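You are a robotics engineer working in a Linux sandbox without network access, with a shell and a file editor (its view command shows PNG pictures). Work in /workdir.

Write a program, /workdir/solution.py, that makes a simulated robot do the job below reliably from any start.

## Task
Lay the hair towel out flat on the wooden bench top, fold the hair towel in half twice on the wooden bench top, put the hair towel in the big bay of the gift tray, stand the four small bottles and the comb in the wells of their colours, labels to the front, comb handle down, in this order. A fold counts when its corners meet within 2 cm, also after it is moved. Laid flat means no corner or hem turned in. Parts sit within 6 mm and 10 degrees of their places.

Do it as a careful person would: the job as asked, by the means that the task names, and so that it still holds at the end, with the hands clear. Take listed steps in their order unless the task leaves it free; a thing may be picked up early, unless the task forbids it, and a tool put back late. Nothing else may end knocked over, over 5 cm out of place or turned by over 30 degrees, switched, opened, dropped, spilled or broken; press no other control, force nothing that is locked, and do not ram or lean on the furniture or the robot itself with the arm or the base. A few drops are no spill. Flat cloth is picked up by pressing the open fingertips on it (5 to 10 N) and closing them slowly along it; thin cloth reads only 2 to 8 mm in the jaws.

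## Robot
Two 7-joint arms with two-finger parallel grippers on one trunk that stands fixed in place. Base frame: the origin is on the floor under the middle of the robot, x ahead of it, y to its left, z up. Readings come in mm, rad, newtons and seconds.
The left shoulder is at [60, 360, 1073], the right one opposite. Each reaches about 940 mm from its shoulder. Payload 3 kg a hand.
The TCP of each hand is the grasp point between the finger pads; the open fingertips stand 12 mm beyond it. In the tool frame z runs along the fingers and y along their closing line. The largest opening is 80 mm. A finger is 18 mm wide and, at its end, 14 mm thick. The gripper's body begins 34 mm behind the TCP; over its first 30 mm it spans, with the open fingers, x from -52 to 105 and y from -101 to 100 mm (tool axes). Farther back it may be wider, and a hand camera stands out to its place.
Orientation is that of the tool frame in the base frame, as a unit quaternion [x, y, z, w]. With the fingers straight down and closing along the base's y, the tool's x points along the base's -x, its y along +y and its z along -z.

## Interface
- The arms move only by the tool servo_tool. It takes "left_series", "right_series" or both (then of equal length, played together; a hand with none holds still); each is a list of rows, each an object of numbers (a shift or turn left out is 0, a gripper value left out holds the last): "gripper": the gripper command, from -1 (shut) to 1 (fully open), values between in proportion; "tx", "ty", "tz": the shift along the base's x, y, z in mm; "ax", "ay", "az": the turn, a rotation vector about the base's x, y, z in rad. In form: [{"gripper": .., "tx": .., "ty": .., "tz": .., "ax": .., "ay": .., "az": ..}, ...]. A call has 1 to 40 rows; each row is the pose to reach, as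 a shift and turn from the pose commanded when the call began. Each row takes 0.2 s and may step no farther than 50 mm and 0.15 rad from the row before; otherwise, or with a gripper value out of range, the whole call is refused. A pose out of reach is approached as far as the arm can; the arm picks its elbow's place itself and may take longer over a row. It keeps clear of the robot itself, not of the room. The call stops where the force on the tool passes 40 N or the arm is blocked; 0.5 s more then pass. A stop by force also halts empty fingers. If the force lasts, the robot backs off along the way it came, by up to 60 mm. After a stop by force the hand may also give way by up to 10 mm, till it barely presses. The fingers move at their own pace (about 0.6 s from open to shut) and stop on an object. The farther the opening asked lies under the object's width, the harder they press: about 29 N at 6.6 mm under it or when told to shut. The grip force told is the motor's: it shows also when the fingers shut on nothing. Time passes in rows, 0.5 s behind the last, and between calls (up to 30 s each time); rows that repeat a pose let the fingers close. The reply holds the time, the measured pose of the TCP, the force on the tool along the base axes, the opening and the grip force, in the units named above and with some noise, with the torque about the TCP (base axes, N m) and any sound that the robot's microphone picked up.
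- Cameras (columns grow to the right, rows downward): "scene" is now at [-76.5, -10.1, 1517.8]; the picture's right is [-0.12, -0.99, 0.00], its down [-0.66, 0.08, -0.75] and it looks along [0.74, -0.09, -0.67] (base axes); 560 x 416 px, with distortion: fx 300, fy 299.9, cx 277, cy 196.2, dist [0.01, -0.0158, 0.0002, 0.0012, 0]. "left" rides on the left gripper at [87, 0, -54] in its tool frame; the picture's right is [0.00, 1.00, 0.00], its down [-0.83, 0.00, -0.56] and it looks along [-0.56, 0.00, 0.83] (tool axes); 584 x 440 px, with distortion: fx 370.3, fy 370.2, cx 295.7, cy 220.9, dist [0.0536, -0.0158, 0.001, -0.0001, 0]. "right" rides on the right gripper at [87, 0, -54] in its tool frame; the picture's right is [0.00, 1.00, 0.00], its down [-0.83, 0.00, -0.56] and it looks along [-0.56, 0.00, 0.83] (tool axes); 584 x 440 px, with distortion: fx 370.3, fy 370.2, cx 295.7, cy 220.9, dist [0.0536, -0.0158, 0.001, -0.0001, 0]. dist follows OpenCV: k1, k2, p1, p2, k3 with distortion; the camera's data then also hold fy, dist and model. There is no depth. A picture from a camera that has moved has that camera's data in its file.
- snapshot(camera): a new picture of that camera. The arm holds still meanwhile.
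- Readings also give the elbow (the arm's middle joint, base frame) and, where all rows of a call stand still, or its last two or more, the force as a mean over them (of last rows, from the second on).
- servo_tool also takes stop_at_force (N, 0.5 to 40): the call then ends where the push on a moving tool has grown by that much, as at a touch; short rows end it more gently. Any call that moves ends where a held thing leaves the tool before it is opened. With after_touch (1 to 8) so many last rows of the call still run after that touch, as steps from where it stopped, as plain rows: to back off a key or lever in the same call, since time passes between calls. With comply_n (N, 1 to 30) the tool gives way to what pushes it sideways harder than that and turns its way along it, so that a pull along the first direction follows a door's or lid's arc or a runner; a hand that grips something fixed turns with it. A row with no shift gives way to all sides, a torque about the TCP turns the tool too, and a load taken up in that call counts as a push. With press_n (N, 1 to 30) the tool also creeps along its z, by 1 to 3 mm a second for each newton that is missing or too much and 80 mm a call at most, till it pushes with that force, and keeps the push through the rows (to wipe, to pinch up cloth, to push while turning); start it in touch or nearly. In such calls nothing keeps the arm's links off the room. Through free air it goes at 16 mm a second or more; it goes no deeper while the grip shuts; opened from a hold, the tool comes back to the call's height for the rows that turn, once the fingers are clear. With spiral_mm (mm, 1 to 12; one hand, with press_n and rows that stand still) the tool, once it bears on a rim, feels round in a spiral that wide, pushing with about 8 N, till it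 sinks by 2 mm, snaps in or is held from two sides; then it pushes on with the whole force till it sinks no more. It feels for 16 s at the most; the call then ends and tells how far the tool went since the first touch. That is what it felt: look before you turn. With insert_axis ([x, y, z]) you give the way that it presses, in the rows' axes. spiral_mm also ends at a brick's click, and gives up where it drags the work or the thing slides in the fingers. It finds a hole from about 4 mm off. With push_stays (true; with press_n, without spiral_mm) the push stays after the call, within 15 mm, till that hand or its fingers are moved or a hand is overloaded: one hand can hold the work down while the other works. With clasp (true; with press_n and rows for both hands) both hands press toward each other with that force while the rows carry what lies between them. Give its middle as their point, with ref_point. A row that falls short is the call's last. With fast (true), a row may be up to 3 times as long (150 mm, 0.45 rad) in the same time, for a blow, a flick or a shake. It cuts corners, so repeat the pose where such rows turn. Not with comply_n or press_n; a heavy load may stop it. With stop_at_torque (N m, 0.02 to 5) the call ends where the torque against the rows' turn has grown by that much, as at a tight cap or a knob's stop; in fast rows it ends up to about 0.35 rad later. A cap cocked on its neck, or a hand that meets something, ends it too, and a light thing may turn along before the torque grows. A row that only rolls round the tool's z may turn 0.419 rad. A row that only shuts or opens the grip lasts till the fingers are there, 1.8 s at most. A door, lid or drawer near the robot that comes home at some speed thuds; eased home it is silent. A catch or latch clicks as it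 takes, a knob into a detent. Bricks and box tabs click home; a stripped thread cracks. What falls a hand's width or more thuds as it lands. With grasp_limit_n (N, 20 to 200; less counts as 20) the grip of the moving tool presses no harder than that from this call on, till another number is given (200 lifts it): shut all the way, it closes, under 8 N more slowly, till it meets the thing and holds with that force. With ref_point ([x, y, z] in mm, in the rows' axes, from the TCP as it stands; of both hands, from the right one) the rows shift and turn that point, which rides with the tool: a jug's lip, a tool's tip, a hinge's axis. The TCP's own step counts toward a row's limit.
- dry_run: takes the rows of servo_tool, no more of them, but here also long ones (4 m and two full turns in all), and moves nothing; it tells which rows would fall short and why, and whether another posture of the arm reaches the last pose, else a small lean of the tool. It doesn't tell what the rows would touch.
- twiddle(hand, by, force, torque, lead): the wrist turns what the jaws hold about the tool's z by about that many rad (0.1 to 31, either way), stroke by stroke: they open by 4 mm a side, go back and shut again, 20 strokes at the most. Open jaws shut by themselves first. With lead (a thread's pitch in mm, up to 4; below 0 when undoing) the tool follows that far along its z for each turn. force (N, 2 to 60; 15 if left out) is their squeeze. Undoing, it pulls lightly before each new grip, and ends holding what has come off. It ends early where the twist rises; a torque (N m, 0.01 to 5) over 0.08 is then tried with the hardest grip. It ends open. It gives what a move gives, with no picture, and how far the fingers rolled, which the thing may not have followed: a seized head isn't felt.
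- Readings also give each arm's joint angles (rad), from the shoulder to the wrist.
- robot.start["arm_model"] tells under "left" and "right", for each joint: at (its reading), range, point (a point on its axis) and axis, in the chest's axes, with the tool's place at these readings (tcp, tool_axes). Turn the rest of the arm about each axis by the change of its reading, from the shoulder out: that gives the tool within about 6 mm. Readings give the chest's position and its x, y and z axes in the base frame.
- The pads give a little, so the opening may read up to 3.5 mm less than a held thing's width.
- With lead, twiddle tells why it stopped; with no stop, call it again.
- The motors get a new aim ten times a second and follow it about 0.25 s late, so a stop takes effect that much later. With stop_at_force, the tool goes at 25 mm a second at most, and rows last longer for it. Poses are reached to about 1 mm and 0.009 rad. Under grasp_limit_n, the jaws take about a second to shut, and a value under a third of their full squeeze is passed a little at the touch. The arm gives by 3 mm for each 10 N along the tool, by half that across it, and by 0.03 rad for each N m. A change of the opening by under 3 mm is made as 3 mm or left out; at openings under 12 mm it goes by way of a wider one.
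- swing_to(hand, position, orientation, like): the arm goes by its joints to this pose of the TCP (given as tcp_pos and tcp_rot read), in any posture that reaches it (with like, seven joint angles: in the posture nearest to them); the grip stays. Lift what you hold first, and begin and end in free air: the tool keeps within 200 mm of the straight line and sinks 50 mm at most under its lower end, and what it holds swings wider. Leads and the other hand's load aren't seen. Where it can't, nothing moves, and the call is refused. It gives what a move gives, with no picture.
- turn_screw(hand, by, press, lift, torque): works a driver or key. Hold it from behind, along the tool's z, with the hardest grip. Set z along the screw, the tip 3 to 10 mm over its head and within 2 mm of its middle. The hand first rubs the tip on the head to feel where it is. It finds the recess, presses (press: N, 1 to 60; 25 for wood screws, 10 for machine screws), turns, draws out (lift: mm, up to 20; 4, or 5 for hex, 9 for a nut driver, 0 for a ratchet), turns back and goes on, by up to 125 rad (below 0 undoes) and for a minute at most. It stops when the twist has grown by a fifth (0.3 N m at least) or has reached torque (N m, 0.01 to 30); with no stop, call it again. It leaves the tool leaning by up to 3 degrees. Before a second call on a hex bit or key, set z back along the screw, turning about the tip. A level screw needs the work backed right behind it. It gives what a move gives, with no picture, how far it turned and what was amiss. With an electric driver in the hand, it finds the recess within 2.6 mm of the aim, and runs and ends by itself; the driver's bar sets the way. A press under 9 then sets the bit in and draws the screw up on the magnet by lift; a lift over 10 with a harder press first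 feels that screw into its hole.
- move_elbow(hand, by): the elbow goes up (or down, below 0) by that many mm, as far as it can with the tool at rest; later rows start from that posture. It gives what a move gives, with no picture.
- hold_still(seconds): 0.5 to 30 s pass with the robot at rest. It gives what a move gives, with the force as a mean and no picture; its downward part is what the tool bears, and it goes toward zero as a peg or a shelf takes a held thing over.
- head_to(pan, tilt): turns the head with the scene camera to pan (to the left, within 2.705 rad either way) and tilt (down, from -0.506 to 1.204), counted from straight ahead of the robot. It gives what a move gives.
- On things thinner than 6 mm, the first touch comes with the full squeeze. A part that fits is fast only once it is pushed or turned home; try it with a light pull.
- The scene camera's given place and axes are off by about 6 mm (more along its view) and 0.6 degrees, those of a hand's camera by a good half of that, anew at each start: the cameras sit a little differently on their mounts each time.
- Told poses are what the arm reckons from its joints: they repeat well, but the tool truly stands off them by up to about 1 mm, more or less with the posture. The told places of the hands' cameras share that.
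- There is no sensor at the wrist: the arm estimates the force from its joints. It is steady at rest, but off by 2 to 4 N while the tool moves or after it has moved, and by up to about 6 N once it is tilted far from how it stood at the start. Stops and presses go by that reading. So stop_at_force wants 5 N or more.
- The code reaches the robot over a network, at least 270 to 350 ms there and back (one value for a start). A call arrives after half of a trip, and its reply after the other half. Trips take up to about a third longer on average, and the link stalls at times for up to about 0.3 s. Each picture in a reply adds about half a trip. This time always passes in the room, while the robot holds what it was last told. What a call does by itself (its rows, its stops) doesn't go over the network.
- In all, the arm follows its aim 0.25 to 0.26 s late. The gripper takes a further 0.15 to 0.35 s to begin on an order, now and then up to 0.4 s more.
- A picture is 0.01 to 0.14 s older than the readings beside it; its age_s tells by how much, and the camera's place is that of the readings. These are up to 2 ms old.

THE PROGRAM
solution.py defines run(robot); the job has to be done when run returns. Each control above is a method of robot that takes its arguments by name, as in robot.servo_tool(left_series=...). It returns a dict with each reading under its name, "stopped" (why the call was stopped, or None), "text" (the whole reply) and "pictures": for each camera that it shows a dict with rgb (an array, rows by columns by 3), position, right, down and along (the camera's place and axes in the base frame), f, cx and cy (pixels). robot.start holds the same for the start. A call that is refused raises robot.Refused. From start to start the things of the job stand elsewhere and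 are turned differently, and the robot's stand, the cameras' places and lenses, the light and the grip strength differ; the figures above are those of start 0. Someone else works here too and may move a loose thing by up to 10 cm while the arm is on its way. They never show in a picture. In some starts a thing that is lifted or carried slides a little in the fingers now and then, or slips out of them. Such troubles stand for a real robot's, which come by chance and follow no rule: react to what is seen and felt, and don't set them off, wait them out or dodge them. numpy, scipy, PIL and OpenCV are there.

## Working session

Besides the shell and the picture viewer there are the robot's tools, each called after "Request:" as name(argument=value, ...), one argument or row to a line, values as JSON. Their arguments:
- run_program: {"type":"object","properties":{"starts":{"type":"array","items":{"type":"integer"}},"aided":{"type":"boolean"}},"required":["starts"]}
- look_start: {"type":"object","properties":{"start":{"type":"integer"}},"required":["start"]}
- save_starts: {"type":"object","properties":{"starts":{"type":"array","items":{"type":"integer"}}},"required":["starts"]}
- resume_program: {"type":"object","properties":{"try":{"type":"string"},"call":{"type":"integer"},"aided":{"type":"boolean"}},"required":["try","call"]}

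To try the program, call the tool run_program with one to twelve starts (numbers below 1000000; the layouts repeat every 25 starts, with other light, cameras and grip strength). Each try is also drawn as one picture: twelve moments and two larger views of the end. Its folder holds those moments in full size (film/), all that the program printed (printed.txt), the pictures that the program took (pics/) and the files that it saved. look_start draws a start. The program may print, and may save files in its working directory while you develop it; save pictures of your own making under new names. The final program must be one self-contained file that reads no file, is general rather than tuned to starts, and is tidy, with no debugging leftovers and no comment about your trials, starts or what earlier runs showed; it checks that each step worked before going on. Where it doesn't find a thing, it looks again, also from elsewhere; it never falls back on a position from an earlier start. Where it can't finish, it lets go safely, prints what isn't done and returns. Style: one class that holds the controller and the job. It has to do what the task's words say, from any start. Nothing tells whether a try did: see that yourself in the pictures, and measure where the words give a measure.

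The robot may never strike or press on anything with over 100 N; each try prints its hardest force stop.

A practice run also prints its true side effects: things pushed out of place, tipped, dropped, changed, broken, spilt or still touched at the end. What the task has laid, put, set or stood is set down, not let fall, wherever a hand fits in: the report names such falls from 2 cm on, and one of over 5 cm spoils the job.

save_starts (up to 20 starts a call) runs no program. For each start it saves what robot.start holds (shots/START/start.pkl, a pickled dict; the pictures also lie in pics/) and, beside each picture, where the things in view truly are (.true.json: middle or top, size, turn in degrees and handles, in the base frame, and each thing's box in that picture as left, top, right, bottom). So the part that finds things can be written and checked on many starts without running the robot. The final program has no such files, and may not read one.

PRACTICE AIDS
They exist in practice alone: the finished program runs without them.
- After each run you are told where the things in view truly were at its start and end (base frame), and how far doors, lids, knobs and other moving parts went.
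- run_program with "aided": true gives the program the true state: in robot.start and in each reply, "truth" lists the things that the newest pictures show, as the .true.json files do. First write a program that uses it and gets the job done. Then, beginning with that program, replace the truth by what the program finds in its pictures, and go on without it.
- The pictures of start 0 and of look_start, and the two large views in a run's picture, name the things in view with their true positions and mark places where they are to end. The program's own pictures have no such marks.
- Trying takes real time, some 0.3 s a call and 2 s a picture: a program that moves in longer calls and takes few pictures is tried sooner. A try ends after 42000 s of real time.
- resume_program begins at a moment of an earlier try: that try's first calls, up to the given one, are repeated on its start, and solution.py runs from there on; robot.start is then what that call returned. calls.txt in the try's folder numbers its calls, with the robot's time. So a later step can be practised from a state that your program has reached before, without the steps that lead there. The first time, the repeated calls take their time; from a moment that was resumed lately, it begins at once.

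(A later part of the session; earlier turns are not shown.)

```bash
cd /workdir; wc -l src/*.py; cat dev/mk.sh; cat src/a_head.py
```

```text
  365 src/a_head.py
  281 src/b_see.py
  193 src/b_z_plan.py
  194 src/c_ctrl.py
  261 src/d_towel.py
   64 src/e_fold.py
   93 src/f_bay.py
  276 src/g_items.py
   36 src/h_job.py
 1763 total
cd /workdir; cat src/[a-y]_*.py dev/hook.py "$@" > solution.py; python3 -m py_compile solution.py
"""Fold a hair towel into a gift tray and stand four bottles and a comb in the tray's wells.

Lengths are in mm and angles in degrees, in the robot's base frame. A tool orientation is a
yaw about the vertical and a tilt: the horizontal direction in which the fingers lean, scaled
by the angle of the lean.
"""
from collections import namedtuple
from functools import lru_cache
from itertools import combinations, permutations, product

import cv2
import numpy as np
from scipy.ndimage import black_tophat, gaussian_filter, gaussian_filter1d, map_coordinates, maximum_filter, maximum_filter1d
from scipy.optimize import least_squares
from scipy.spatial.transform import Rotation

# Robot
HANDS = ('left', 'right')
SIDE = {'left': 1, 'right': -1}
SHOULDER = {'left': np.array([60., 360., 1073.]), 'right': np.array([60., -360., 1073.])}
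MID_YAW = {'left': -60., 'right': 60.}      # middle of the wrist's range of turn
FINGERS_DOWN = np.diag([-1., 1., -1.])
CAMERA_AT = np.array([87., 0., -54.])       # hand camera in the tool frame
CAMERA_ALONG = np.array([-0.5615, 0., 0.8275])
UPRIGHT = np.zeros(2)
# Boxes round one half (y > 0) of the gripper, in the tool frame; a finger's y counts from its pad.
FINGER = np.array([[(-9, 0, -8), (9, 14, 12)], [(-11, 0, -34), (11, 26, -8)]], float)
PALM = np.array([[(-25, 0, -100), (25, 101, -34)], [(-52, 0, -100), (0, 23, -34)], [(66, 0, -75), (105, 18, -41)],
                 [(0, 0, -100), (90, 12, -58)], [(-55, 0, -260), (55, 95, -100)]], float)

# Bench and towel
BENCH = 780.                                # height of the top
FRONT = 525.                                # x of its front edge
WOOD = (0.04, -0.15)                        # its colour, as colours() gives it in neutral light
LONG, SHORT = 418., 290.
INSET = 35.                                 # a corner is pinched this far from its tip
HEM_INSET = 30.                             # a hem is pinched this far from its ends
STAGGER = 9.                                # the first fold is set off by this; the second takes it up
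OVERHANG = 38.                              # of the folded towel over the bench's edge, to be gripped there
# Letting go of a folded edge, row by row: the gap, how far the hand has gone on, and how far up.
HEM_RELEASE = [(gap, gap / 2 - 2, 0) for gap in (16, 16, 24, 32, 40, 48, 56, 60, 60, 60, 60)] + [(60, 28, 30)]
END_RELEASE = [(16, 4, 0)] * 4 + [(80, on, 0) for on in (16, 28, 36, 36, 36, 36)] + [(80, 36, 30)]

Aim = namedtuple('Aim', 'at yaw tilt gap', defaults=(None, None, None))
Corner = namedtuple('Corner', 'tip into angle flaw')
Box = namedtuple('Box', 'middle along length width')
Pinch = namedtuple('Pinch', 'aim cloth drift')
Pose = namedtuple('Pose', 'at axes')
Band = namedtuple('Band', 'low high depth width colour offset', defaults=(0.,))
Well = namedtuple('Well', 'y depth width squareness colour')
Item = namedtuple('Item', 'name squareness bands label holds well shown', defaults=((-1, 999),))
Grips = namedtuple('Grips', 'at axes width cost')
Transfer = namedtuple('Transfer', 'cost item grip width goal')

# The tray's frame: origin on the bench under its middle, x towards the wells.
TRAY = np.array([335., 210., 36.])
BAY = np.array([-37.5, 0., 4.])               # middle of the floor of the big bay
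WELL_X, WELL_RIM = 128.8, 28.
BOARD, HOLDER = 8., 26.                     # heights of the board and of the holder on it in which the comb is kept

# An item's frame: origin in the middle of its foot, z along it, x out of its label or flat side.
SHAMPOO = Item('shampoo', 2.65, (Band(0, 88.3, 23, 37, 'green'), Band(88.3, 105, 22.6, 36.6, 'tan')), 'tan',
               (78, 86, 96), Well(75.9, 28, 42, 2.8, 'green'))
CONDITIONER = Item('conditioner', 2.65, (Band(0, 88.3, 23, 37, 'orange'), Band(88.3, 105, 22.6, 36.6, 'teal')), 'teal',
                   (78, 86, 96), Well(26.9, 28, 42, 2.8, 'orange'))
OIL = Item('hair oil', 2., (Band(0, 27, 28, 28, 'glass'), Band(27, 53, 28, 28, 'white'),
                            Band(53, 62, 28, 28, 'amber'), Band(68, 83, 18, 18, 'black')), None,
           (55, 79), Well(-17.1, 32.5, 32.5, 2., 'glass'))
SERUM = Item('serum', 2., (Band(0, 27.5, 20, 20, 'purple'), Band(27.5, 52.5, 20, 20, 'white'),
                           Band(52.5, 73.5, 20, 20, 'purple'), Band(73.5, 91, 18, 18, 'black')), None,
             (64, 85), Well(-51.9, 24, 24, 2., 'purple'))
COMB = Item('comb', 12., (Band(0, 51, 6, 18, 'teal'), Band(55, 133, 3.2, 16.6, 'teal', 7.3), Band(51, 135, 6, 8, 'teal', -5)),
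            None, (112, 124), Well(-86.1, 22, 9.5, 12., 'teal'))
ITEMS = (SERUM, OIL, SHAMPOO, CONDITIONER, COMB)
CLEAR = 925.                                # nothing that the job handles stands taller than this
FOUND = 0.2                                 # a fit of less merit is doubtful
SURE = 0.4                                  # a fit of this merit needs no rival
TRAY_SUPPORT = 0.42                         # the least share of the tray's edges that a fit must find
STOP_COST = 35.                             # of putting an item down on the way, in degrees of awkwardness
PRINT_SPAN = 104.                           # the round labels bear their print twice, each this wide

# Ranges of the three values of colours(), the brightness counted from that of the wood.
PALETTE = {'green': ((-9, -0.3), (-9, -0.35), (-9, 9)), 'orange': ((0.42, 9), (-9, -0.3), (-9, 9)),
           'teal': ((-9, -0.36), (-0.08, 9), (-9, 9)), 'purple': ((-0.06, 0.13), (0.16, 9), (-1.3, 9)),
           'white': ((-0.04, 0.04), (-0.06, 0.1), (-0.5, 9)), 'black': ((-0.1, 0.1), (-0.15, 0.15), (-9, -1.35)),
           'amber': ((0.17, 0.42), (-1.2, -0.42), (-1.5, -0.4)), 'glass': ((0.05, 0.42), (-1.2, -0.2), (-1.5, -0.4)),
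           'tan': ((0.09, 0.16), (-0.5, -0.26), (-1., 9)), 'card': ((0.15, 0.3), (-0.6, -0.22), (-9, 9))}


# ---------------------------------------------------------------- geometry

def vec(*values):
    return np.array(values, float)


def norm(v):
    return float(np.linalg.norm(v))


def unit(v):
    return np.asarray(v, float) / norm(v)


def heading(v):
    return float(np.degrees(np.arctan2(v[1], v[0])))


def direction(angle):
    return vec(np.cos(np.radians(angle)), np.sin(np.radians(angle)))


def right_of(v):
    return vec(v[1], -v[0])


def wrap(angle, middle=0., period=360.):
    return (angle - middle + period / 2) % period - period / 2 + middle


def cross(a, b):
    return a[..., 0] * b[..., 1] - a[..., 1] * b[..., 0]


def turn(axis, angle):
    return Rotation.from_rotvec(unit(axis) * np.radians(angle)).as_matrix()


def tool_axes(yaw, tilt):
    lean = Rotation.from_rotvec(np.radians([tilt[1], -tilt[0], 0.])).as_matrix()
    return lean @ turn((0, 0, 1), yaw) @ FINGERS_DOWN


def yaw_and_tilt(hand, axes):
    """The inverse of tool_axes, for one orientation or a stack of them."""
    fingers = axes[..., 2]
    level = np.maximum(np.linalg.norm(fingers[..., :2], axis=-1, keepdims=True), 1e-9)
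    yaw = np.degrees(np.arctan2(-axes[..., 1, 0] - axes[..., 0, 1], axes[..., 1, 1] - axes[..., 0, 0]))
    return wrap(yaw, MID_YAW[hand]), fingers[..., :2] / level * np.degrees(np.arctan2(level, -fingers[..., 2:]))


def stretch(hand, at, axes):
    """How far the wrist behind a tool pose is from the shoulder, as a share of the arm's length."""
    wrist = at - 207. * axes[..., 2] - SHOULDER[hand]
    depth = (wrist * axes[..., 2]).sum(-1)
    return np.hypot(np.sqrt((wrist ** 2).sum(-1) - depth ** 2) - 88., depth) / 719.


def in_reach(hand, at, axes):
    return stretch(hand, at, axes) < 0.974


def least_tilt(hand, at, yaw, along=None, most=45):
    """The smallest lean (away from the shoulder, or along a line) that reaches; None if none does."""
    outward = unit((at - SHOULDER[hand])[:2])
    if along is not None:
        outward = along * np.sign(along @ outward)
    for angle in range(most + 1):
        if in_reach(hand, at, tool_axes(yaw, angle * outward)):
            return angle * outward
    return None


# ---------------------------------------------------------------- pictures

def project(picture, points):
    """Pixel coordinates of points in space."""
    axes = np.array([picture['right'], picture['down'], picture['along']])
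    local = (np.asarray(points, float) - picture['position']) @ axes.T
    depth = np.maximum(local[..., 2], 1e-3)
    x, y = local[..., 0] / depth, local[..., 1] / depth
    k1, k2, p1, p2, k3 = picture['dist']
    r2 = np.minimum(x * x + y * y, 2.5)
    radial = 1 + r2 * (k1 + r2 * (k2 + r2 * k3))
    u = x * radial + 2 * p1 * x * y + p2 * (r2 + 2 * x * x)
    v = y * radial + p1 * (r2 + 2 * y * y) + 2 * p2 * x * y
    return np.stack([picture['f'] * u + picture['cx'], picture['fy'] * v + picture['cy']], -1)


def at_height(xy, z):
    xy = np.asarray(xy, float)
    return np.concatenate([xy, np.full(xy.shape[:-1] + (1,), z)], -1)


def sample(picture, image, points, outside=0.):
    """Values of a one-channel image where the points in space appear."""
    uv = project(picture, points)
    return map_coordinates(image, [uv[..., 1], uv[..., 0]], order=1, cval=outside)


def colours(picture, blur=0.8):
    """Log ratios of red and of blue to green, which shadows leave alone, and log brightness."""
    log = np.log(cv2.GaussianBlur(picture['rgb'].astype(np.float32), (0, 0), blur) + 3)
    cast = picture.get('cast', (0., 0.))
    return log[..., 0] - log[..., 1] - cast[0], log[..., 2] - log[..., 1] - cast[1], log[..., 1]


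def colour_cast(picture, right, left):
    """A camera's tint, from a stretch of the bench between two values of y that is mostly bare."""
    grid = at_height(np.mgrid[FRONT + 15:900:6, right:left:6].reshape(2, -1).T, BENCH)
    red, blue = (sample(picture, tint, grid, np.nan) for tint in colours({**picture, 'cast': (0., 0.)}, 2.)[:2])
    low, high = np.nanpercentile(red + blue, (10, 35))
    wood = (red + blue >= low) & (red + blue <= high)
    return np.median(red[wood]) - WOOD[0], np.median(blue[wood]) - WOOD[1]


def pinkness(picture):
    red, blue, _ = colours(picture)
    return np.minimum.reduce([red + 0.65 * blue - 0.15, red - 0.11, blue + 0.12, 0.75 * red + 0.14 - blue])


def towel_outline(picture, low, high, z=BENCH + 3):
    """Outline of the largest pink patch in a window of the bench: anticlockwise, a point per mm."""
    grid = np.stack(np.meshgrid(np.arange(low[0], high[0]), np.arange(low[1], high[1]), indexing='ij'), -1)
    mask = (sample(picture, pinkness(picture), at_height(grid, z), -1.) > 0).astype(np.uint8)
    mask = cv2.morphologyEx(mask, cv2.MORPH_CLOSE, np.ones((3, 3), np.uint8))
    contours = cv2.findContours(mask, cv2.RETR_EXTERNAL, cv2.CHAIN_APPROX_NONE)[0]
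    if not contours or max(map(cv2.contourArea, contours)) < 1200:
        return None
    ring = gaussian_filter1d(max(contours, key=cv2.contourArea)[:, 0, ::-1] + np.asarray(low, float), 1., 0, mode='wrap')
    ring = np.vstack([ring, ring[:1]])
    run = np.r_[0, np.cumsum(np.linalg.norm(np.diff(ring, axis=0), axis=1))]
    ring = np.stack([np.interp(np.arange(run[-1]), run, ring[:, k]) for k in (0, 1)], 1)
    if area(ring) < 0:
        ring = ring[::-1]
    # Seen at a slant, the thickness of the cloth widens its outline.
    along = np.roll(ring, -4, 0) - np.roll(ring, 4, 0)
    inward = np.stack([-along[:, 1], along[:, 0]], 1) / np.maximum(np.linalg.norm(along, axis=1), 1e-6)[:, None]
    slant = np.abs(((ring - picture['position'][:2]) * inward).sum(1)) / (picture['position'][2] - z)
    return ring + inward * np.minimum(2.5 * slant, 4.)[:, None]


def area(ring):
    return float(cross(ring, np.roll(ring, -1, 0)).sum() / 2)


def towel_corners(picture, ring):
    """The points of an outline; the lower its flaw, the more a point is like a free, flat corner."""
    before, after = ring - np.roll(ring, 14, 0), np.roll(ring, -14, 0) - ring
    bend = np.degrees(np.arctan2(cross(before, after), (before * after).sum(1)))
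    brightness = colours(picture, 1.3)[2]
    patch = np.array([(s, t) for s in range(7, 48, 3) for t in range(7, 48, 3) if s + t < 62], float)
    found = []
    for i in np.flatnonzero((bend > 40) & (bend == maximum_filter1d(bend, 25, mode='wrap'))):
        middles, sides, crooked = [], [], 0.
        for sense in (-1, 1):
            edge = ring[(i + sense * np.arange(6, 42)) % len(ring)]
            middle = edge.mean(0)
            side = np.linalg.svd(edge - middle, full_matrices=False)[2][0]
            middles.append(middle)
            sides.append(side * np.sign(side @ (middle - ring[i])))
            crooked = max(crooked, np.abs(cross(edge - middle, side)).max())
        angle = np.degrees(np.arccos(np.clip(sides[0] @ sides[1], -1, 1)))
        if angle > 140:
            continue
        into = unit(sides[0] + sides[1])
        near = ring[(i + np.arange(-12, 13)) % len(ring)]
        tip = near[np.argmin(near @ into)]
        blunt = 12.
        if angle > 60:
            meet = middles[0] + sides[0] * cross(middles[1] - middles[0], sides[1]) / cross(sides[0], sides[1])
            blunt = norm(meet - tip)
            tip = meet if blunt < 8 else tip
        rough = sample(picture, brightness, at_height(tip + patch @ np.array(sides), BENCH + 5)).std()
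        flaw = ((angle - 88) / 12) ** 2 + (crooked / 2.5) ** 2 + (blunt / 4) ** 2 + (rough / 0.06) ** 2
        found.append(Corner(tip, into, angle, flaw))
    return sorted(found, key=lambda corner: corner.flaw)


def hem_clarity(picture, start, end):
    """How plainly an edge of the cloth, on the bench or on other cloth, runs from start to end."""
    brightness = colours(picture, 0.7)[2]
    along = unit(end - start)
    strip = (np.linspace(start, end, 100)[14:66, None]
             + np.arange(-30, 31)[None, :, None] * vec(-along[1], along[0]))
    shade = gaussian_filter1d(sample(picture, brightness, at_height(strip, BENCH + 7)), 1.5, 0)
    pink = sample(picture, pinkness(picture), at_height(strip, BENCH + 7), -1.) > 0
    line = np.minimum(shade[:, :-16], shade[:, 16:]) - shade[:, 8:-8]
    clarity = np.where(pink[:, :-16] != pink[:, 16:], 0.2, line * pink[:, 8:-8]).max(1)
    return float(np.percentile(clarity, 15))


def bare_hem(ring, right, left):
    """Whether the outline runs from one corner to the other as a single, gently bent long hem."""
    first, last = (np.argmin(np.linalg.norm(ring - corner.tip, axis=1)) for corner in (left, right))
    edge = np.roll(ring, -first, 0)[:(last - first) % len(ring) + 1:20]
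    if abs(((last - first) % len(ring)) - LONG) > 25:
        return False
    steps = np.diff(edge[1:], axis=0)
    return np.abs(cross(steps[:-1], steps[1:])).max() < 0.3 * 20 ** 2


def box_round(ring, along):
    """The rectangle round an outline whose length runs in a given direction."""
    axes = np.array([along, right_of(along)])
    low, high = (ring @ axes.T).min(0), (ring @ axes.T).max(0)
    return Box((low + high) / 2 @ axes, along, *(high - low))


def fold_error(picture, ring, packet, z):
    """About how far apart the corners of the twice folded towel lie; infinite if any of it is turned in."""
    inward = np.array([packet.along, -right_of(packet.along)])
    corner = packet.middle - vec(packet.length, packet.width) / 2 @ inward
    grid = corner + np.moveaxis(np.mgrid[0:packet.length:0.5, 0:packet.width:0.5], 0, -1) @ inward
    shade = sample(picture, colours(picture, 0.6)[2], at_height(grid, z))
    # The top layer's hem is the last dark line from the open end, next to the corners.
    strip = gaussian_filter(shade[:130, 24:56], (1., 4.))
    line = np.minimum(strip[:-16], strip[16:]) - strip[8:-8]
    hems = [4 + np.flatnonzero(dark > 0.4 * max(dark.max(), 0.08)).max(initial=0) / 2 for dark in line.T]
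    outline = (ring - corner) @ inward.T
    hem = np.median(hems)
    slopes = np.gradient(gaussian_filter(shade, 2.))
    flap = (np.linalg.norm(slopes, axis=0)[100:-30, 44:-44] > 0.02).sum() > 100
    turned_in = (np.abs(slopes[1][4:int(2 * hem) - 8, 30:110]) > 0.02).sum() > 150
    if flap or turned_in:
        return np.inf
    top = vec(hem, outline[np.abs(outline[:, 0] - hem - 4) < 2, 1].min())
    return norm(top - outline[np.argmin(outline @ (1, 0.4))]) - 1


def point_towards(ring, away, near=None):
    """Where an outline reaches farthest in a direction, as a corner to pinch."""
    reach = ring @ away
    if near is not None:
        reach = np.where(np.linalg.norm(ring - near, axis=1) < 45, reach, -np.inf)
    i = int(np.argmax(reach))
    around = ring[(i + np.arange(-30, 31)) % len(ring)]
    i += int(np.flatnonzero(around @ away > ring[i] @ away - 8).mean()) - 30
    tip, before, after = ring[np.array([i, i - 60, i + 60]) % len(ring)]
    angle = abs(wrap(heading(before - tip) - heading(after - tip)))
    into = unit(unit(before - tip) + unit(after - tip)) if angle < 140 else -away
    return Corner(tip, into, angle, np.inf)


def mount_error(picture, tcp, axes, gap):
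    """Shift (along its own axes) and roll of a hand camera that put the finger pads where they show."""
    log = np.log(cv2.GaussianBlur(picture['rgb'].astype(np.float32).sum(2), (0, 0), 0.7) + 30)
    across, down = cv2.Sobel(log, -1, 1, 0) / 8, cv2.Sobel(log, -1, 0, 1) / 8
    marks, seen = [], []
    for side in (-1, 1):
        pad = tcp + np.array([[9, side * (gap / 2 + 5), 12], [-8, side * gap / 2, 9]]) @ axes.T
        (u_end, v_end), (u_face, v_face) = np.round(project(picture, pad))
        end = cv2.getRectSubPix(cv2.blur(np.clip(-down, -.3, .3), (27, 1)), (101, 101), (u_end, v_end))
        face = cv2.getRectSubPix(cv2.blur(np.clip(-side * across, -.3, .3), (1, 17)), (101, 101), (u_face, v_face))
        fit = (np.minimum(end, face) + 0.3 * (end + face))[4:-4, 4:-4]
        row, column = np.add(np.unravel_index(np.argmax(fit), fit.shape), 4)
        if min(end[row, column], face[row, column]) < 0.035:
            return None
        steps = np.arange(-3, 4)
        marks.append(pad)
        seen += [v_end + row - 50 + np.average(steps, weights=np.maximum(end[row + steps, column], 0) ** 2),
                 u_face + column - 50 + np.average(steps, weights=np.maximum(face[row, column + steps], 0) ** 2)]

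    def misfit(error):
        pixels = project(remounted(picture, np.insert(error, 3, (0., 0.))), np.array(marks))
        return np.stack([pixels[:, 0, 1], pixels[:, 1, 0]], 1).ravel() - seen

    error = least_squares(misfit, np.zeros(4)).x
    return np.insert(error, 3, (0., 0.)) if norm(error[:3]) < 16 and abs(error[3]) < 1.5 else None


def remounted(picture, error):
    """A picture whose camera is shifted along its own axes and turned about them."""
    axes = np.array([picture['right'], picture['down'], picture['along']])
    right, down, along = Rotation.from_rotvec(np.radians(error[3:]) @ axes).apply(axes)
    return {**picture, 'position': picture['position'] + error[:3] @ axes, 'right': right, 'down': down, 'along': along}
```

```bash
cd /workdir; cat src/b_see.py src/b_z_plan.py
```

```text
# ---------------------------------------------------------------- finding rigid things

def standing(at, yaw):
    return Pose(np.asarray(at, float), turn((0, 0, 1), yaw))


def upright(pose):
    return bool(pose.axes[2, 2] > 0.7)


def placed(pose, points):
    return pose.at + points @ pose.axes.T


def nudged(pose, change):
    """A pose shifted along, and turned about, its own axes."""
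    return Pose(placed(pose, change[:3]), pose.axes @ Rotation.from_rotvec(np.radians(change[3:6])).as_matrix())


def oval(depth, width, squareness):
    angles = np.linspace(0, 2 * np.pi, 72, endpoint=False)
    circle = np.stack([np.cos(angles), np.sin(angles)], 1)
    return np.sign(circle) * np.abs(circle) ** (2 / squareness) * (depth / 2, width / 2)


def dashes(ring, step):
    """Short strokes, as pairs of points, spread evenly round a closed line."""
    ring = np.vstack([ring, ring[:1]])
    run = np.r_[0, np.cumsum(np.linalg.norm(np.diff(ring, axis=0), axis=1))]
    at = np.arange(step / 2, run[-1] - 0.2, step)[:, None] + (0, 0.2)
    return np.stack([np.interp(at, run, ring[:, k]) for k in (0, 1)], -1)


def tray_edges():
    """Strokes along the inner and the outer edge of the tray's rim and of each well's."""
    corners = np.array([(1, 1), (-1, 1), (-1, -1), (1, -1)])
    edges = [at_height(dashes(corners * (TRAY[:2] / 2 - wall), 6.), TRAY[2]) for wall in (0, 4)]
    for well in (item.well for item in ITEMS):
        edges += [at_height(dashes(oval(well.depth + wall, well.width + wall, well.squareness), 4.) + (WELL_X, well.y),
                            WELL_RIM) for wall in (0, 4.6)]
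    return np.vstack(edges)


def item_edges(item, eye, flanks=True):
    """Strokes along those edges of an item that show from an eye, all in the item's frame."""
    edges = []
    for band in item.bands:
        ring = dashes(oval(band.depth, band.width, item.squareness) + (0, band.offset), 1.)
        facing = cross(ring[:, 1] - ring[:, 0], ring[:, 0] - eye[:2]) > 0
        heights = np.arange(band.low + 2, band.high - 1, 3.)[:, None, None] + vec(0, 0.2)[:, None]
        if flanks:
            edges += [at_height(ring[i, 0], 0.) + heights * (0, 0, 1) for i in np.flatnonzero(facing != np.roll(facing, 1))]
        edges.append(at_height(ring[facing][1::3], band.low))
        if band.high > item.bands[-1].high - 3:
            edges.append(at_height(ring[facing | (eye[2] > band.high)][1::3], band.high))
    edges = np.vstack(edges)
    return edges[(edges[:, 0, 2] > item.shown[0]) & (edges[:, 0, 2] < item.shown[1])]


def sunk(item):
    """An item as it shows in a well or a holder."""
    return item._replace(shown=(26, 999))


def in_view(picture, pixels):
    """Which pixels lie inside a hand camera's picture and clear of its open fingers."""
    height, width = picture['rgb'].shape[:2]
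    inside = ((pixels > 3) & (pixels < (width - 4, height - 4))).all(-1)
    return inside & ~((pixels[..., 1] > 0.75 * height) & (np.abs(pixels[..., 0] - picture['cx']) > 0.17 * width))


def edge_fit(views, pixels_of, doubt, reach):
    """Finds the small change that brings strokes onto the edges in pictures.

    Views are pairs of a picture and its strokes, pixels_of(change, picture, strokes) tells where these
    appear, doubt is the likely size of each part of the change, and edges are sought within reach pixels.
    Returns the change and the share of the strokes that came to lie on an edge.
    """
    offsets = np.arange(-reach, reach + 0.1, 0.5)
    change, slopes, strengths = np.zeros(len(doubt)), [], []
    for picture, strokes in views:
        pixels = pixels_of(change, picture, strokes)
        normals = (pixels[:, 1] - pixels[:, 0])[:, ::-1] * (1, -1)
        normals /= np.linalg.norm(normals, axis=1)[:, None] + 1e-9
        shown = in_view(picture, pixels[:, 0])
        slopes.append(np.stack([((pixels_of(step, picture, strokes) - pixels)[:, 0] * normals).sum(1) * 20
                                for step in np.diag(doubt) / 20], 1)[shown])
        at = (pixels[:, :1] + offsets[:, None] * normals[:, None]).astype(np.float32)
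        across = cv2.remap(cv2.GaussianBlur(picture['rgb'].astype(np.float32), (0, 0), 0.6), at, None,
                           cv2.INTER_CUBIC, borderMode=cv2.BORDER_REPLICATE)[shown]
        strengths.append((np.gradient(across, 0.5, axis=1) ** 2).sum(2) / (across.mean((1, 2))[:, None] + 20) ** 2)
    slopes, strengths = np.vstack(slopes), np.vstack(strengths)
    if not len(slopes):
        return change, 0.
    for spread in np.r_[np.geomspace(reach / 2, 1, 12), np.ones(10)]:
        weights = strengths * np.exp(-((offsets - (slopes @ change)[:, None]) / spread) ** 2 / 2) + 1e-9
        trust = weights.sum(1) / (weights.sum(1) + 0.02 * spread)
        nearest = weights @ offsets / weights.sum(1)
        change = np.linalg.solve(slopes.T @ (slopes * trust[:, None]) + np.eye(len(doubt)), slopes.T @ (trust * nearest))
    return change * doubt, float(np.mean(trust * (np.abs(nearest - slopes @ change) < 0.7)))


def fit_item(item, pose, pictures, doubt, flanks=True):
    """An item's pose made exact, and how well the pictures bear it out."""
    for reach in (7. if flanks else 5., 3.):
        views = [(picture, item_edges(item, (picture['position'] - pose.at) @ pose.axes, flanks)) for picture in pictures]
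        change, support = edge_fit(views, lambda c, picture, strokes: project(picture, placed(nudged(pose, c), strokes)),
                                   np.asarray(doubt, float), reach)
        pose = nudged(pose, change)
    return pose, support


def fit_tray(tray, pictures, mount_doubt=np.zeros(6), reaches=(10., 5., 3.)):
    """The tray's pose made exact, what was wrong with the camera's mount, and how well that is borne out."""
    error = np.zeros(6)
    for reach in reaches:
        change, support = edge_fit(
            [(picture, tray_edges()) for picture in pictures],
            lambda c, picture, strokes: project(remounted(picture, error + c[6:]), placed(nudged(tray, c), strokes)),
            np.r_[8, 8, 0, 0, 0, 2, mount_doubt], reach)
        tray, error = nudged(tray, change), error + change[6:]
    return tray, error, support


def colour_map(picture, colour):
    """How much each pixel of a picture has a colour of the palette, from 0 to 1."""
    if colour not in picture:
        red, blue, bright = colours(picture)
        wood = (np.abs(red - WOOD[0]) < 0.05) & (np.abs(blue - WOOD[1]) < 0.06)
        bright = bright - np.median(bright[wood] if wood.mean() > 0.05 else bright)
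        for name, ranges in PALETTE.items():
            excess = [np.maximum(low - value, value - high) / slack
                      for value, (low, high), slack in zip((red, blue, bright), ranges, (0.08, 0.08, 0.25))]
            picture[name] = np.clip(1 - np.max(excess, 0), 0, 1)
    return picture[colour]


def likeness(picture, colour, points):
    return sample(picture, colour_map(picture, colour), points)


def agreement(item, pose, pictures):
    """The share of an item's surface in view that has the colour it should have in this pose."""
    right = shown = 0.
    for band in item.bands:
        ring = dashes(oval(band.depth, band.width, item.squareness) + (0, band.offset), 4.)
        heights = np.arange(band.low + 3, band.high - 2, 4.)[:, None, None]
        points = at_height(ring[:, 0], 0.) + heights * (0, 0, 1)
        normals = at_height((ring[:, 1] - ring[:, 0])[:, ::-1] * (5, -5), 0.) @ pose.axes.T
        on_label = (points[..., 0] > 0) & (np.abs(points[..., 1]) < 13) & (np.abs(points[..., 2] - 53) < 26)
        bare = (points[..., 2] > item.shown[0]) & (points[..., 2] < item.shown[1])
        points = placed(pose, points)
        for picture in pictures:
            sight = picture['position'] - points
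            facing = (sight * normals).sum(-1) / np.linalg.norm(sight, axis=-1)
            weights = np.maximum(facing - 0.15, 0) * bare * in_view(picture, project(picture, points))
            like = np.where(on_label, likeness(picture, item.label or band.colour, points), likeness(picture, band.colour, points))
            right, shown = right + (weights * like).sum(), shown + weights.sum()
    return right / (shown + 3)


def overspill(item, pose, pictures):
    """The share of the ground just round an item's outline that has the item's own colour."""
    holder = (Band(0, item.shown[0], item.well.width + 8, item.well.depth + 8, None),) * (item.shown[0] > 0)
    spilt = around = 0.
    for picture in pictures:
        covered = np.zeros(picture['rgb'].shape[:2], np.uint8)
        for band in item.bands + holder:
            ring = oval(band.depth, band.width, item.squareness) + (0, band.offset)
            pixels = project(picture, placed(pose, np.vstack([at_height(ring, band.low), at_height(ring, band.high)])))
            cv2.fillConvexPoly(covered, cv2.convexHull(np.int32(np.clip(pixels, -2000, 2000) * 8)), 1, shift=3)
        rim = cv2.dilate(covered, np.ones((11, 11))) > cv2.dilate(covered, np.ones((3, 3)))
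        spilt, around = spilt + colour_map(picture, item.well.colour)[rim].sum(), around + rim.sum()
    return spilt / (around + 1)


def print_angle(item, pose, pictures):
    """How far round a round bottle's axis the middle of its print lies from the pose's x, and how surely."""
    angles = np.arange(0., 360., 2.)
    normals = at_height(direction(angles).T, 0.)
    label = item.bands[1]
    heights = np.arange(label.low + 1, label.high - 0.5, 0.5)[:, None, None]
    points = placed(pose, normals * label.width / 2 + heights * (0, 0, 1))
    votes = np.zeros(len(angles))
    for picture in pictures:
        sight = picture['position'] - points[0]
        facing = (sight * (normals @ pose.axes.T)).sum(-1) / np.linalg.norm(sight, axis=-1)
        strokes = black_tophat(sample(picture, colours(picture, 0.5)[2], points), (11, 11), mode='nearest')
        ink = maximum_filter1d(strokes[6:-6].max(0), 3, mode='wrap')
        weights = (np.clip(3 * facing - 0.6, 0, 1) * in_view(picture, project(picture, points)).all(0)
                   * (likeness(picture, 'white', points).mean(0) > 0.25))
        if weights.any():
            votes += weights * np.clip(1.5 * (ink / max(np.percentile(ink[weights > 0], 85) / 3, 0.06) - 1), -1, 1)
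    middles = np.arange(-90., 90.)
    fits = np.clip((PRINT_SPAN / 2 - np.abs(wrap(angles - middles[:, None], 0., 180.))) / 8, -1, 1) @ votes
    best = middles[np.argmax(fits)]
    apart = wrap(middles - best, 0., 180.)
    return best + np.average(apart, weights=np.exp((fits - fits.max()) / 2)) - 0.7, fits.max() - fits[np.abs(apart) > 15].max()


def glimpses(item, pictures, feet, along, count):
    """Of many places of an item's foot, each with a direction of its axis, a few where its colours show."""
    scores = np.zeros(len(feet))
    for picture in pictures:
        outward = picture['position'] - feet
        outward -= along * (outward * along).sum(1)[:, None]
        outward /= np.linalg.norm(outward, axis=1)[:, None]
        score = 1.
        for band in item.bands:
            low = max(band.low, item.shown[0])
            heights = np.linspace(low + 4, band.high - 4, int((band.high - low) / 18) + 2)
            points = feet + band.depth / 2 * outward + heights[:, None, None] * along
            like = likeness(picture, band.colour, points)
            if item.label and band.low == 0:
                like[2:-1] = np.maximum(like[2:-1], likeness(picture, item.label, points[2:-1]))
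            score = score * (0.1 + like.mean(0) ** 2)
        scores += score ** (1 / len(item.bands))
    found = []
    for _ in range(count):
        best = int(np.argmax(scores))
        found.append((feet[best], along[best]))
        scores[(np.linalg.norm(feet - feet[best], axis=1) < 14) & (along @ along[best] > 0.8)] = 0
    return found


def best_fit(item, poses, pictures, doubt):
    """Fits an item from several first guesses; returns the most convincing pose and its merit."""
    fits = []
    for pose, support in (fit_item(item, pose, pictures, doubt) for pose in poses):
        # The comb is of one colour, so only its outline tells a right pose from one that lies within it.
        flaw = overspill(item, pose, pictures) if item.name == COMB.name else 0.
        fits.append((pose, agreement(item, pose, pictures) * support / (1 + 10 * flaw)))
    return max(fits, key=lambda fit: fit[1])


def lookalikes(item, pose):
    """The poses, standing or lying freely, that are hard to tell from a given one without a close look."""
    if item.squareness == 2:
        return [pose]
    if upright(pose):
        return [nudged(pose, vec(0, 0, 0, 0, 0, spin)) for spin in range(0, 360, 30)]
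    poses = [nudged(pose, vec(0, 0, 0, 0, 0, heading(pose.axes[2]) + spin)) for spin in range(0, 360, 90)]
    return poses + [nudged(each, vec(0, 0, item.bands[-1].high, 0, 180, 0)) for each in poses if item is COMB]


def search_item(item, pictures, low, high, levels=(10, 28)):
    """The pose in which an item, standing or else lying, best explains pictures of a part of the bench."""
    def guesses(item, heights, directions, spins, count):
        grid = np.mgrid[low[0]:high[0]:4, low[1]:high[1]:4].reshape(2, -1).T
        feet = np.vstack([at_height(grid, BENCH + height) for height in heights for _ in directions])
        along = np.repeat(directions * len(heights), len(grid), 0)
        for foot, axis in glimpses(item, pictures, feet, along, count):
            tipped = Rotation.from_rotvec(np.cross((0, 0, 1), axis) * np.pi / 2).as_matrix()
            for spin in range(0, 360, spins) if item.squareness > 2 else [0]:
                yield Pose(foot, tipped @ turn((0, 0, 1), heading(axis) + spin))

    if item is COMB:
        found = best_fit(sunk(item), guesses(sunk(item), (BOARD,), [(0., 0., 1.)], 45, 10), pictures, (4, 4, 0, 0, 0, 15))
    else:
        found = best_fit(item, guesses(item, (BOARD / 2,), [(0., 0., 1.)], 45, 3), pictures, (4, 4, 4, 0, 0, 15 * (item.squareness > 2)))
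    if found[1] < SURE:
        level = [vec(*direction(angle), 0) for angle in range(0, 360, 12)]
        lying = best_fit(item, guesses(item, levels, level, 90, 4), pictures, (5, 5, 5, 4, 4, 4 * (item.squareness > 2)))
        found = max(found, lying, key=lambda fit: fit[1])
    return found


def search_tray(picture):
    """The tray's rough pose: the rectangle on the bench that is card along its walls, with none round it."""
    corners = np.array([(1, 1), (-1, 1), (-1, -1), (1, -1)])
    inner, outer = (dashes(corners * (TRAY[:2] / 2 + margin), 16.)[:, 0] for margin in (-6, 10))
    middles = at_height(np.mgrid[620:860:4, -560:120:4].reshape(2, -1).T, BENCH)[:, None]
    found = []
    for yaw in range(-24, 25, 3):
        axes = turn((0, 0, 1), yaw)
        walls = likeness(picture, 'card', middles + at_height(inner, TRAY[2] - 6) @ axes.T).mean(1)
        around = np.min([likeness(picture, 'card', middles + at_height(outer, z) @ axes.T) for z in (0., TRAY[2])], 0).mean(1)
        found.append((standing(middles[np.argmax(walls - around), 0], yaw), np.max(walls - around)))
    return max(found, key=lambda fit: fit[1])


# ---------------------------------------------------------------- planning the right hand's grips

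def hull(item, pose):
    """Points all over an item."""
    return placed(pose, np.vstack([
        at_height(dashes(oval(band.depth, band.width, item.squareness) + (0, band.offset), 8.)[:, 0], height)
        for band in item.bands for height in np.linspace(band.low, band.high, int((band.high - band.low) / 14) + 2)]))


def seats(item, tray):
    """The poses in which an item stands rightly in its well."""
    yaws = (90., -90.) if item is COMB else (180.,) if item.label else (180., 0.)
    return [nudged(tray, vec(WELL_X, item.well.y, BAY[2], 0, 0, yaw)) for yaw in yaws]


def clearance(at, axes, points, gap=None):
    """For each tool pose, the distance of the nearest point from the palm or, given their gap, the fingers too."""
    local = (points - at[:, None]) @ axes
    local[..., 1] = np.abs(local[..., 1])
    parts = [(local, box) for box in PALM]
    if gap is not None:
        parts += [(local - np.reshape(gap, (-1, 1, 1)) * (0, 0.5, 0), box) for box in FINGER]
    return np.sqrt(np.min([(np.maximum(np.maximum(low - p, p - high), 0) ** 2).sum(-1).min(1) for p, (low, high) in parts], 0))


def lowest(at, axes, boxes, spread=0.):
    """For each tool pose, the height of the lowest corner of boxes that are set `spread` farther out."""
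    up = axes[:, 2, None]
    ends = np.minimum(boxes[:, 0] * up, boxes[:, 1] * up)
    return at[:, 2] + (ends[..., 0] + ends[..., 2] - np.abs(up[..., 1]) * (boxes[:, 1, 1] + np.reshape(spread, (-1, 1)))).min(1)


def grips(item, pose):
    """The ways to hold an item that rests in a pose, in its own frame, with what speaks against each."""
    lying = not upright(pose)
    found = []
    for rank, hold in enumerate(item.holds + (45,) * lying):
        bands = [band for band in item.bands if band.low < hold < band.high]
        thickest = max(bands, key=lambda band: band.depth)
        sides = [band.offset + side * band.width / 2 for band in bands for side in (-1, 1)]
        for side in range(0, 360, 15 if item.squareness == 2 else 90):
            edgewise = item.squareness > 2 and side % 180 != 0
            for pitch in np.r_[-52.5:53:7.5, (-90., -60., 60., 90.) * lying]:
                found.append((vec(0, (max(sides) + min(sides)) / 2 if edgewise else thickest.offset, hold),
                              turn((0, 0, 1), side - 90) @ turn((0, 1, 0), pitch) @ FINGERS_DOWN,
                              np.ptp(sides) if edgewise else thickest.depth,
                              3 * rank ** 2 + edgewise * (30 if item is COMB else 5) + abs(pitch) / 6))
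    at, axes, width, cost = map(np.array, zip(*found))
    if lying:
        buried = hull(item, pose)[:, 2].min() + 2 - lowest(placed(pose, at), pose.axes @ axes, FINGER, width / 2 + 7)
        at = at + np.maximum(buried, 0)[:, None] * pose.axes[2]
        slope = np.abs(axes[:, :, 1] @ pose.axes[2])
        cost = np.where(slope < 0.5, cost + np.maximum(buried, 0) + 40 * slope, np.inf)
    usable = (clearance(at, axes, hull(item, standing((0, 0, 0), 0))) > 3) & np.isfinite(cost)
    return Grips(at[usable], axes[usable], width[usable], cost[usable])


def strain(ways, pose, floor):
    """How awkward each grip on an item in a pose is for the arm; infinite where it is not to be done."""
    at, axes = placed(pose, ways.at), pose.axes @ ways.axes
    yaw, tilt = yaw_and_tilt('right', axes)
    lean = np.linalg.norm(tilt, axis=1)
    outward = (pose.at - SHOULDER['right'])[:2]
    twist = np.abs(yaw - heading(outward) - 45) + lean / 3
    reach = np.maximum(stretch('right', at, axes), stretch('right', at + (0, 0, 35), axes))
    cramped = np.maximum(tilt @ unit(outward) - 25, 0) * (norm(outward) < 620)
    cost = np.maximum(twist - 120, 0) / 4 + np.maximum(reach - 0.96, 0) * 400 + cramped / 2 + np.maximum(lean / 12, lean - 50)
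    fine = (lean < 62) & (twist < 152) & (yaw > -115) & (reach < 0.992) & (lowest(at, axes, PALM) > floor)
    return np.where(fine, cost, np.inf)


def crowding(ways, pose, points):
    """How much points are in the way of each grip on an item in a pose."""
    points = points[np.linalg.norm(points - pose.at, axis=1) < 300]
    if not len(points):
        return np.zeros(len(ways.at))
    room = clearance(placed(pose, ways.at), pose.axes @ ways.axes, points, ways.width + 14)
    return np.where(room > 2, np.maximum(12 - room, 0) ** 2 / 4, np.inf)


def stopovers(item, pose, tray, points):
    """Poses on the free bench left of the tray in which an item may be put down to be gripped anew."""
    spot = max((placed(tray, vec(x, 215, 0)) for x in (-40, -110, 30)),
               key=lambda at: min(90., np.linalg.norm(points - at, axis=1).min()))
    stood = [] if item is COMB else [standing(spot, yaw) for yaw in range(60, 241, 30)]
    if upright(pose):
        return stood
    spin = heading(pose.axes[2])
    spin = 90 * round(spin / 90) if item.squareness > 2 else spin
    level = turn((0, 1, 0), 90) @ turn((0, 0, 1), 180 - spin)
    height = -hull(item, Pose(np.zeros(3), level))[:, 2].min()
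    return stood + [Pose(spot + vec(*(-45 * direction(angle)), height), turn((0, 0, 1), angle) @ level) for angle in (150, 180)]


def plan_transfers(loose, settled, tray):
    """The moves to choose from for the item that had best go next, best first.

    loose gives the poses of the items that are yet to go to their wells; the settled ones are there.
    Where no grip serves both places, the item makes a stop on the way.
    """
    if not loose:
        return []
    now = {item: hull(item, pose) for item, pose in loose.items()}
    then = {item: hull(item, seats(item, tray)[0]) for item in loose}
    fixed = np.vstack([placed(tray, tray_edges()[::2, 0])] + [hull(item, seats(item, tray)[0]) for item in settled])

    def pricing(item, ways, poses, floor, others):
        """A function that tells the cost of each grip in each pose, given which other items are near."""
        alone = np.array([strain(ways, pose, floor) + crowding(ways, pose, fixed) for pose in poses])
        beside = {other: np.array([crowding(ways, pose, points) for pose in poses])
                  for other, points in others.items() if other is not item}
        return lambda near: alone + sum(cost for other, cost in beside.items() if other in near)

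    def choices(item):
        ways, anew = grips(item, loose[item]), grips(item, seats(item, tray)[0])
        stops = stopovers(item, loose[item], tray, np.vstack(list(now.values())))
        picking = pricing(item, ways, [loose[item]], now[item][:, 2].min() + 8, now)
        placing, replacing = (pricing(item, each, seats(item, tray), BENCH + 48, then) for each in (ways, anew))
        stopping = [(strain(ways, stop, BENCH + 10) + STOP_COST, strain(anew, stop, BENCH + 10) if upright(stop) else 99.)
                    for stop in stops]

        @lru_cache(None)
        def costs(done):
            onward = anew.cost + replacing(done).min(0)
            return (ways.cost + picking(set(loose) - done)
                    + np.vstack([placing(done)] + [down + (up + onward).min() for down, up in stopping]))
        return ways, seats(item, tray) + stops, costs

    options = {item: choices(item) for item in loose}

    def total(order):
        return (sum(min(options[item][2](frozenset(order[:k])).min(initial=np.inf), 2000. - k) for k, item in enumerate(order))
                + 1000 * (COMB in order[:-1]))

    order = min(permutations(loose), key=total)
    item = next((item for item in order if np.isfinite(options[item][2](frozenset())).any()), order[0])
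    ways, goals, costs = options[item]
    table = costs(frozenset())
    ranked = zip(*np.unravel_index(np.argsort(table, axis=None)[:80], table.shape))
    return [Transfer(table[k, i], item, Pose(ways.at[i], ways.axes[i]), ways.width[i], goals[k])
            for k, i in ranked if np.isfinite(table[k, i])]


def drawn_in(aim):
    """An aim of the right hand, brought as much nearer to the shoulder as the reach needs."""
    places = aim.at + np.arange(0, 150, 5)[:, None] * vec(*unit((SHOULDER['right'] - aim.at)[:2]), 0)
    reached = stretch('right', places, tool_axes(aim.yaw, aim.tilt)) < 0.985
    return aim._replace(at=places[np.argmax(reached) if reached.any() else -1])


def way_down(aim, height):
    """Aims that lead from a height down to an aim: straight down where the reach allows, else from the front."""
    heights = np.linspace(max(height, aim.at[2]), aim.at[2], 5)[:-1]
    return [drawn_in(aim._replace(at=vec(*aim.at[:2], z))) for z in heights] + [aim]


def low_way(start, end, load, gap, obstacles, ground):
    """Aims that lead from above one aim to above another, as low as the obstacles allow and off the bench's edge.

    The load is given by points in the tool frame, the obstacles by points in space; elsewhere it clears the ground.
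    """
    def cells(points):
        return tuple(np.clip((points[:, :2] - (300, -1200)) / 4, 0, (199, 499)).astype(int).T)

    tops = np.full((200, 500), ground)
    np.maximum.at(tops, cells(obstacles), obstacles[:, 2])
    tops = maximum_filter(tops, 9) + 12
    half = np.vstack([np.stack(np.meshgrid(*(np.linspace(low, high, int((high - low) / 20) + 2) for low, high in box.T)), -1).reshape(-1, 3)
                      for box in (*PALM, *(FINGER + (0, gap / 2, 0)))])
    body = np.vstack([load, half, half * (1, -1, 1)])

    def lifted(aim):
        for _ in range(2):
            points = aim.at + body @ tool_axes(aim.yaw, aim.tilt).T
            aim = drawn_in(aim._replace(at=aim.at + (0, 0, max(0., (tops[cells(points)] - points[:, 2]).max()))))
        return aim

    def way_by(corner):
        corners = np.array([start.at, corner, end.at])
        run = np.r_[0, np.cumsum(np.linalg.norm(np.diff(corners, axis=0), axis=1))] + (0, 0.1, 0.2)
        count = int(max(run[-1] / 28, np.hypot(end.yaw - start.yaw, norm(end.tilt - start.tilt)) / 6.5)) + 2
        way = [lifted(Aim(vec(*(np.interp(part * run[-1], run, values) for values in corners.T[:2]), BENCH),
                          start.yaw + part * (end.yaw - start.yaw), start.tilt + part * (end.tilt - start.tilt)))
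               for part in np.linspace(0, 1, count)]
        heights = maximum_filter1d([aim.at[2] for aim in way], 3)
        heights = np.minimum(np.maximum.accumulate(heights), np.maximum.accumulate(heights[::-1])[::-1])
        way = [drawn_in(aim._replace(at=vec(*aim.at[:2], z))) for aim, z in zip(way, heights)]
        return way, run[-1] * np.mean([(aim.at[2] - BENCH) * (1 + 6 * np.exp((FRONT - aim.at[0]) / 80)) for aim in way])

    corners = [(start.at + end.at) / 2] + [start.at + vec(*(110 * direction(angle)), 0) for angle in (-40, 0, 40)]
    return min(map(way_by, corners), key=lambda found: found[1])[0]
```

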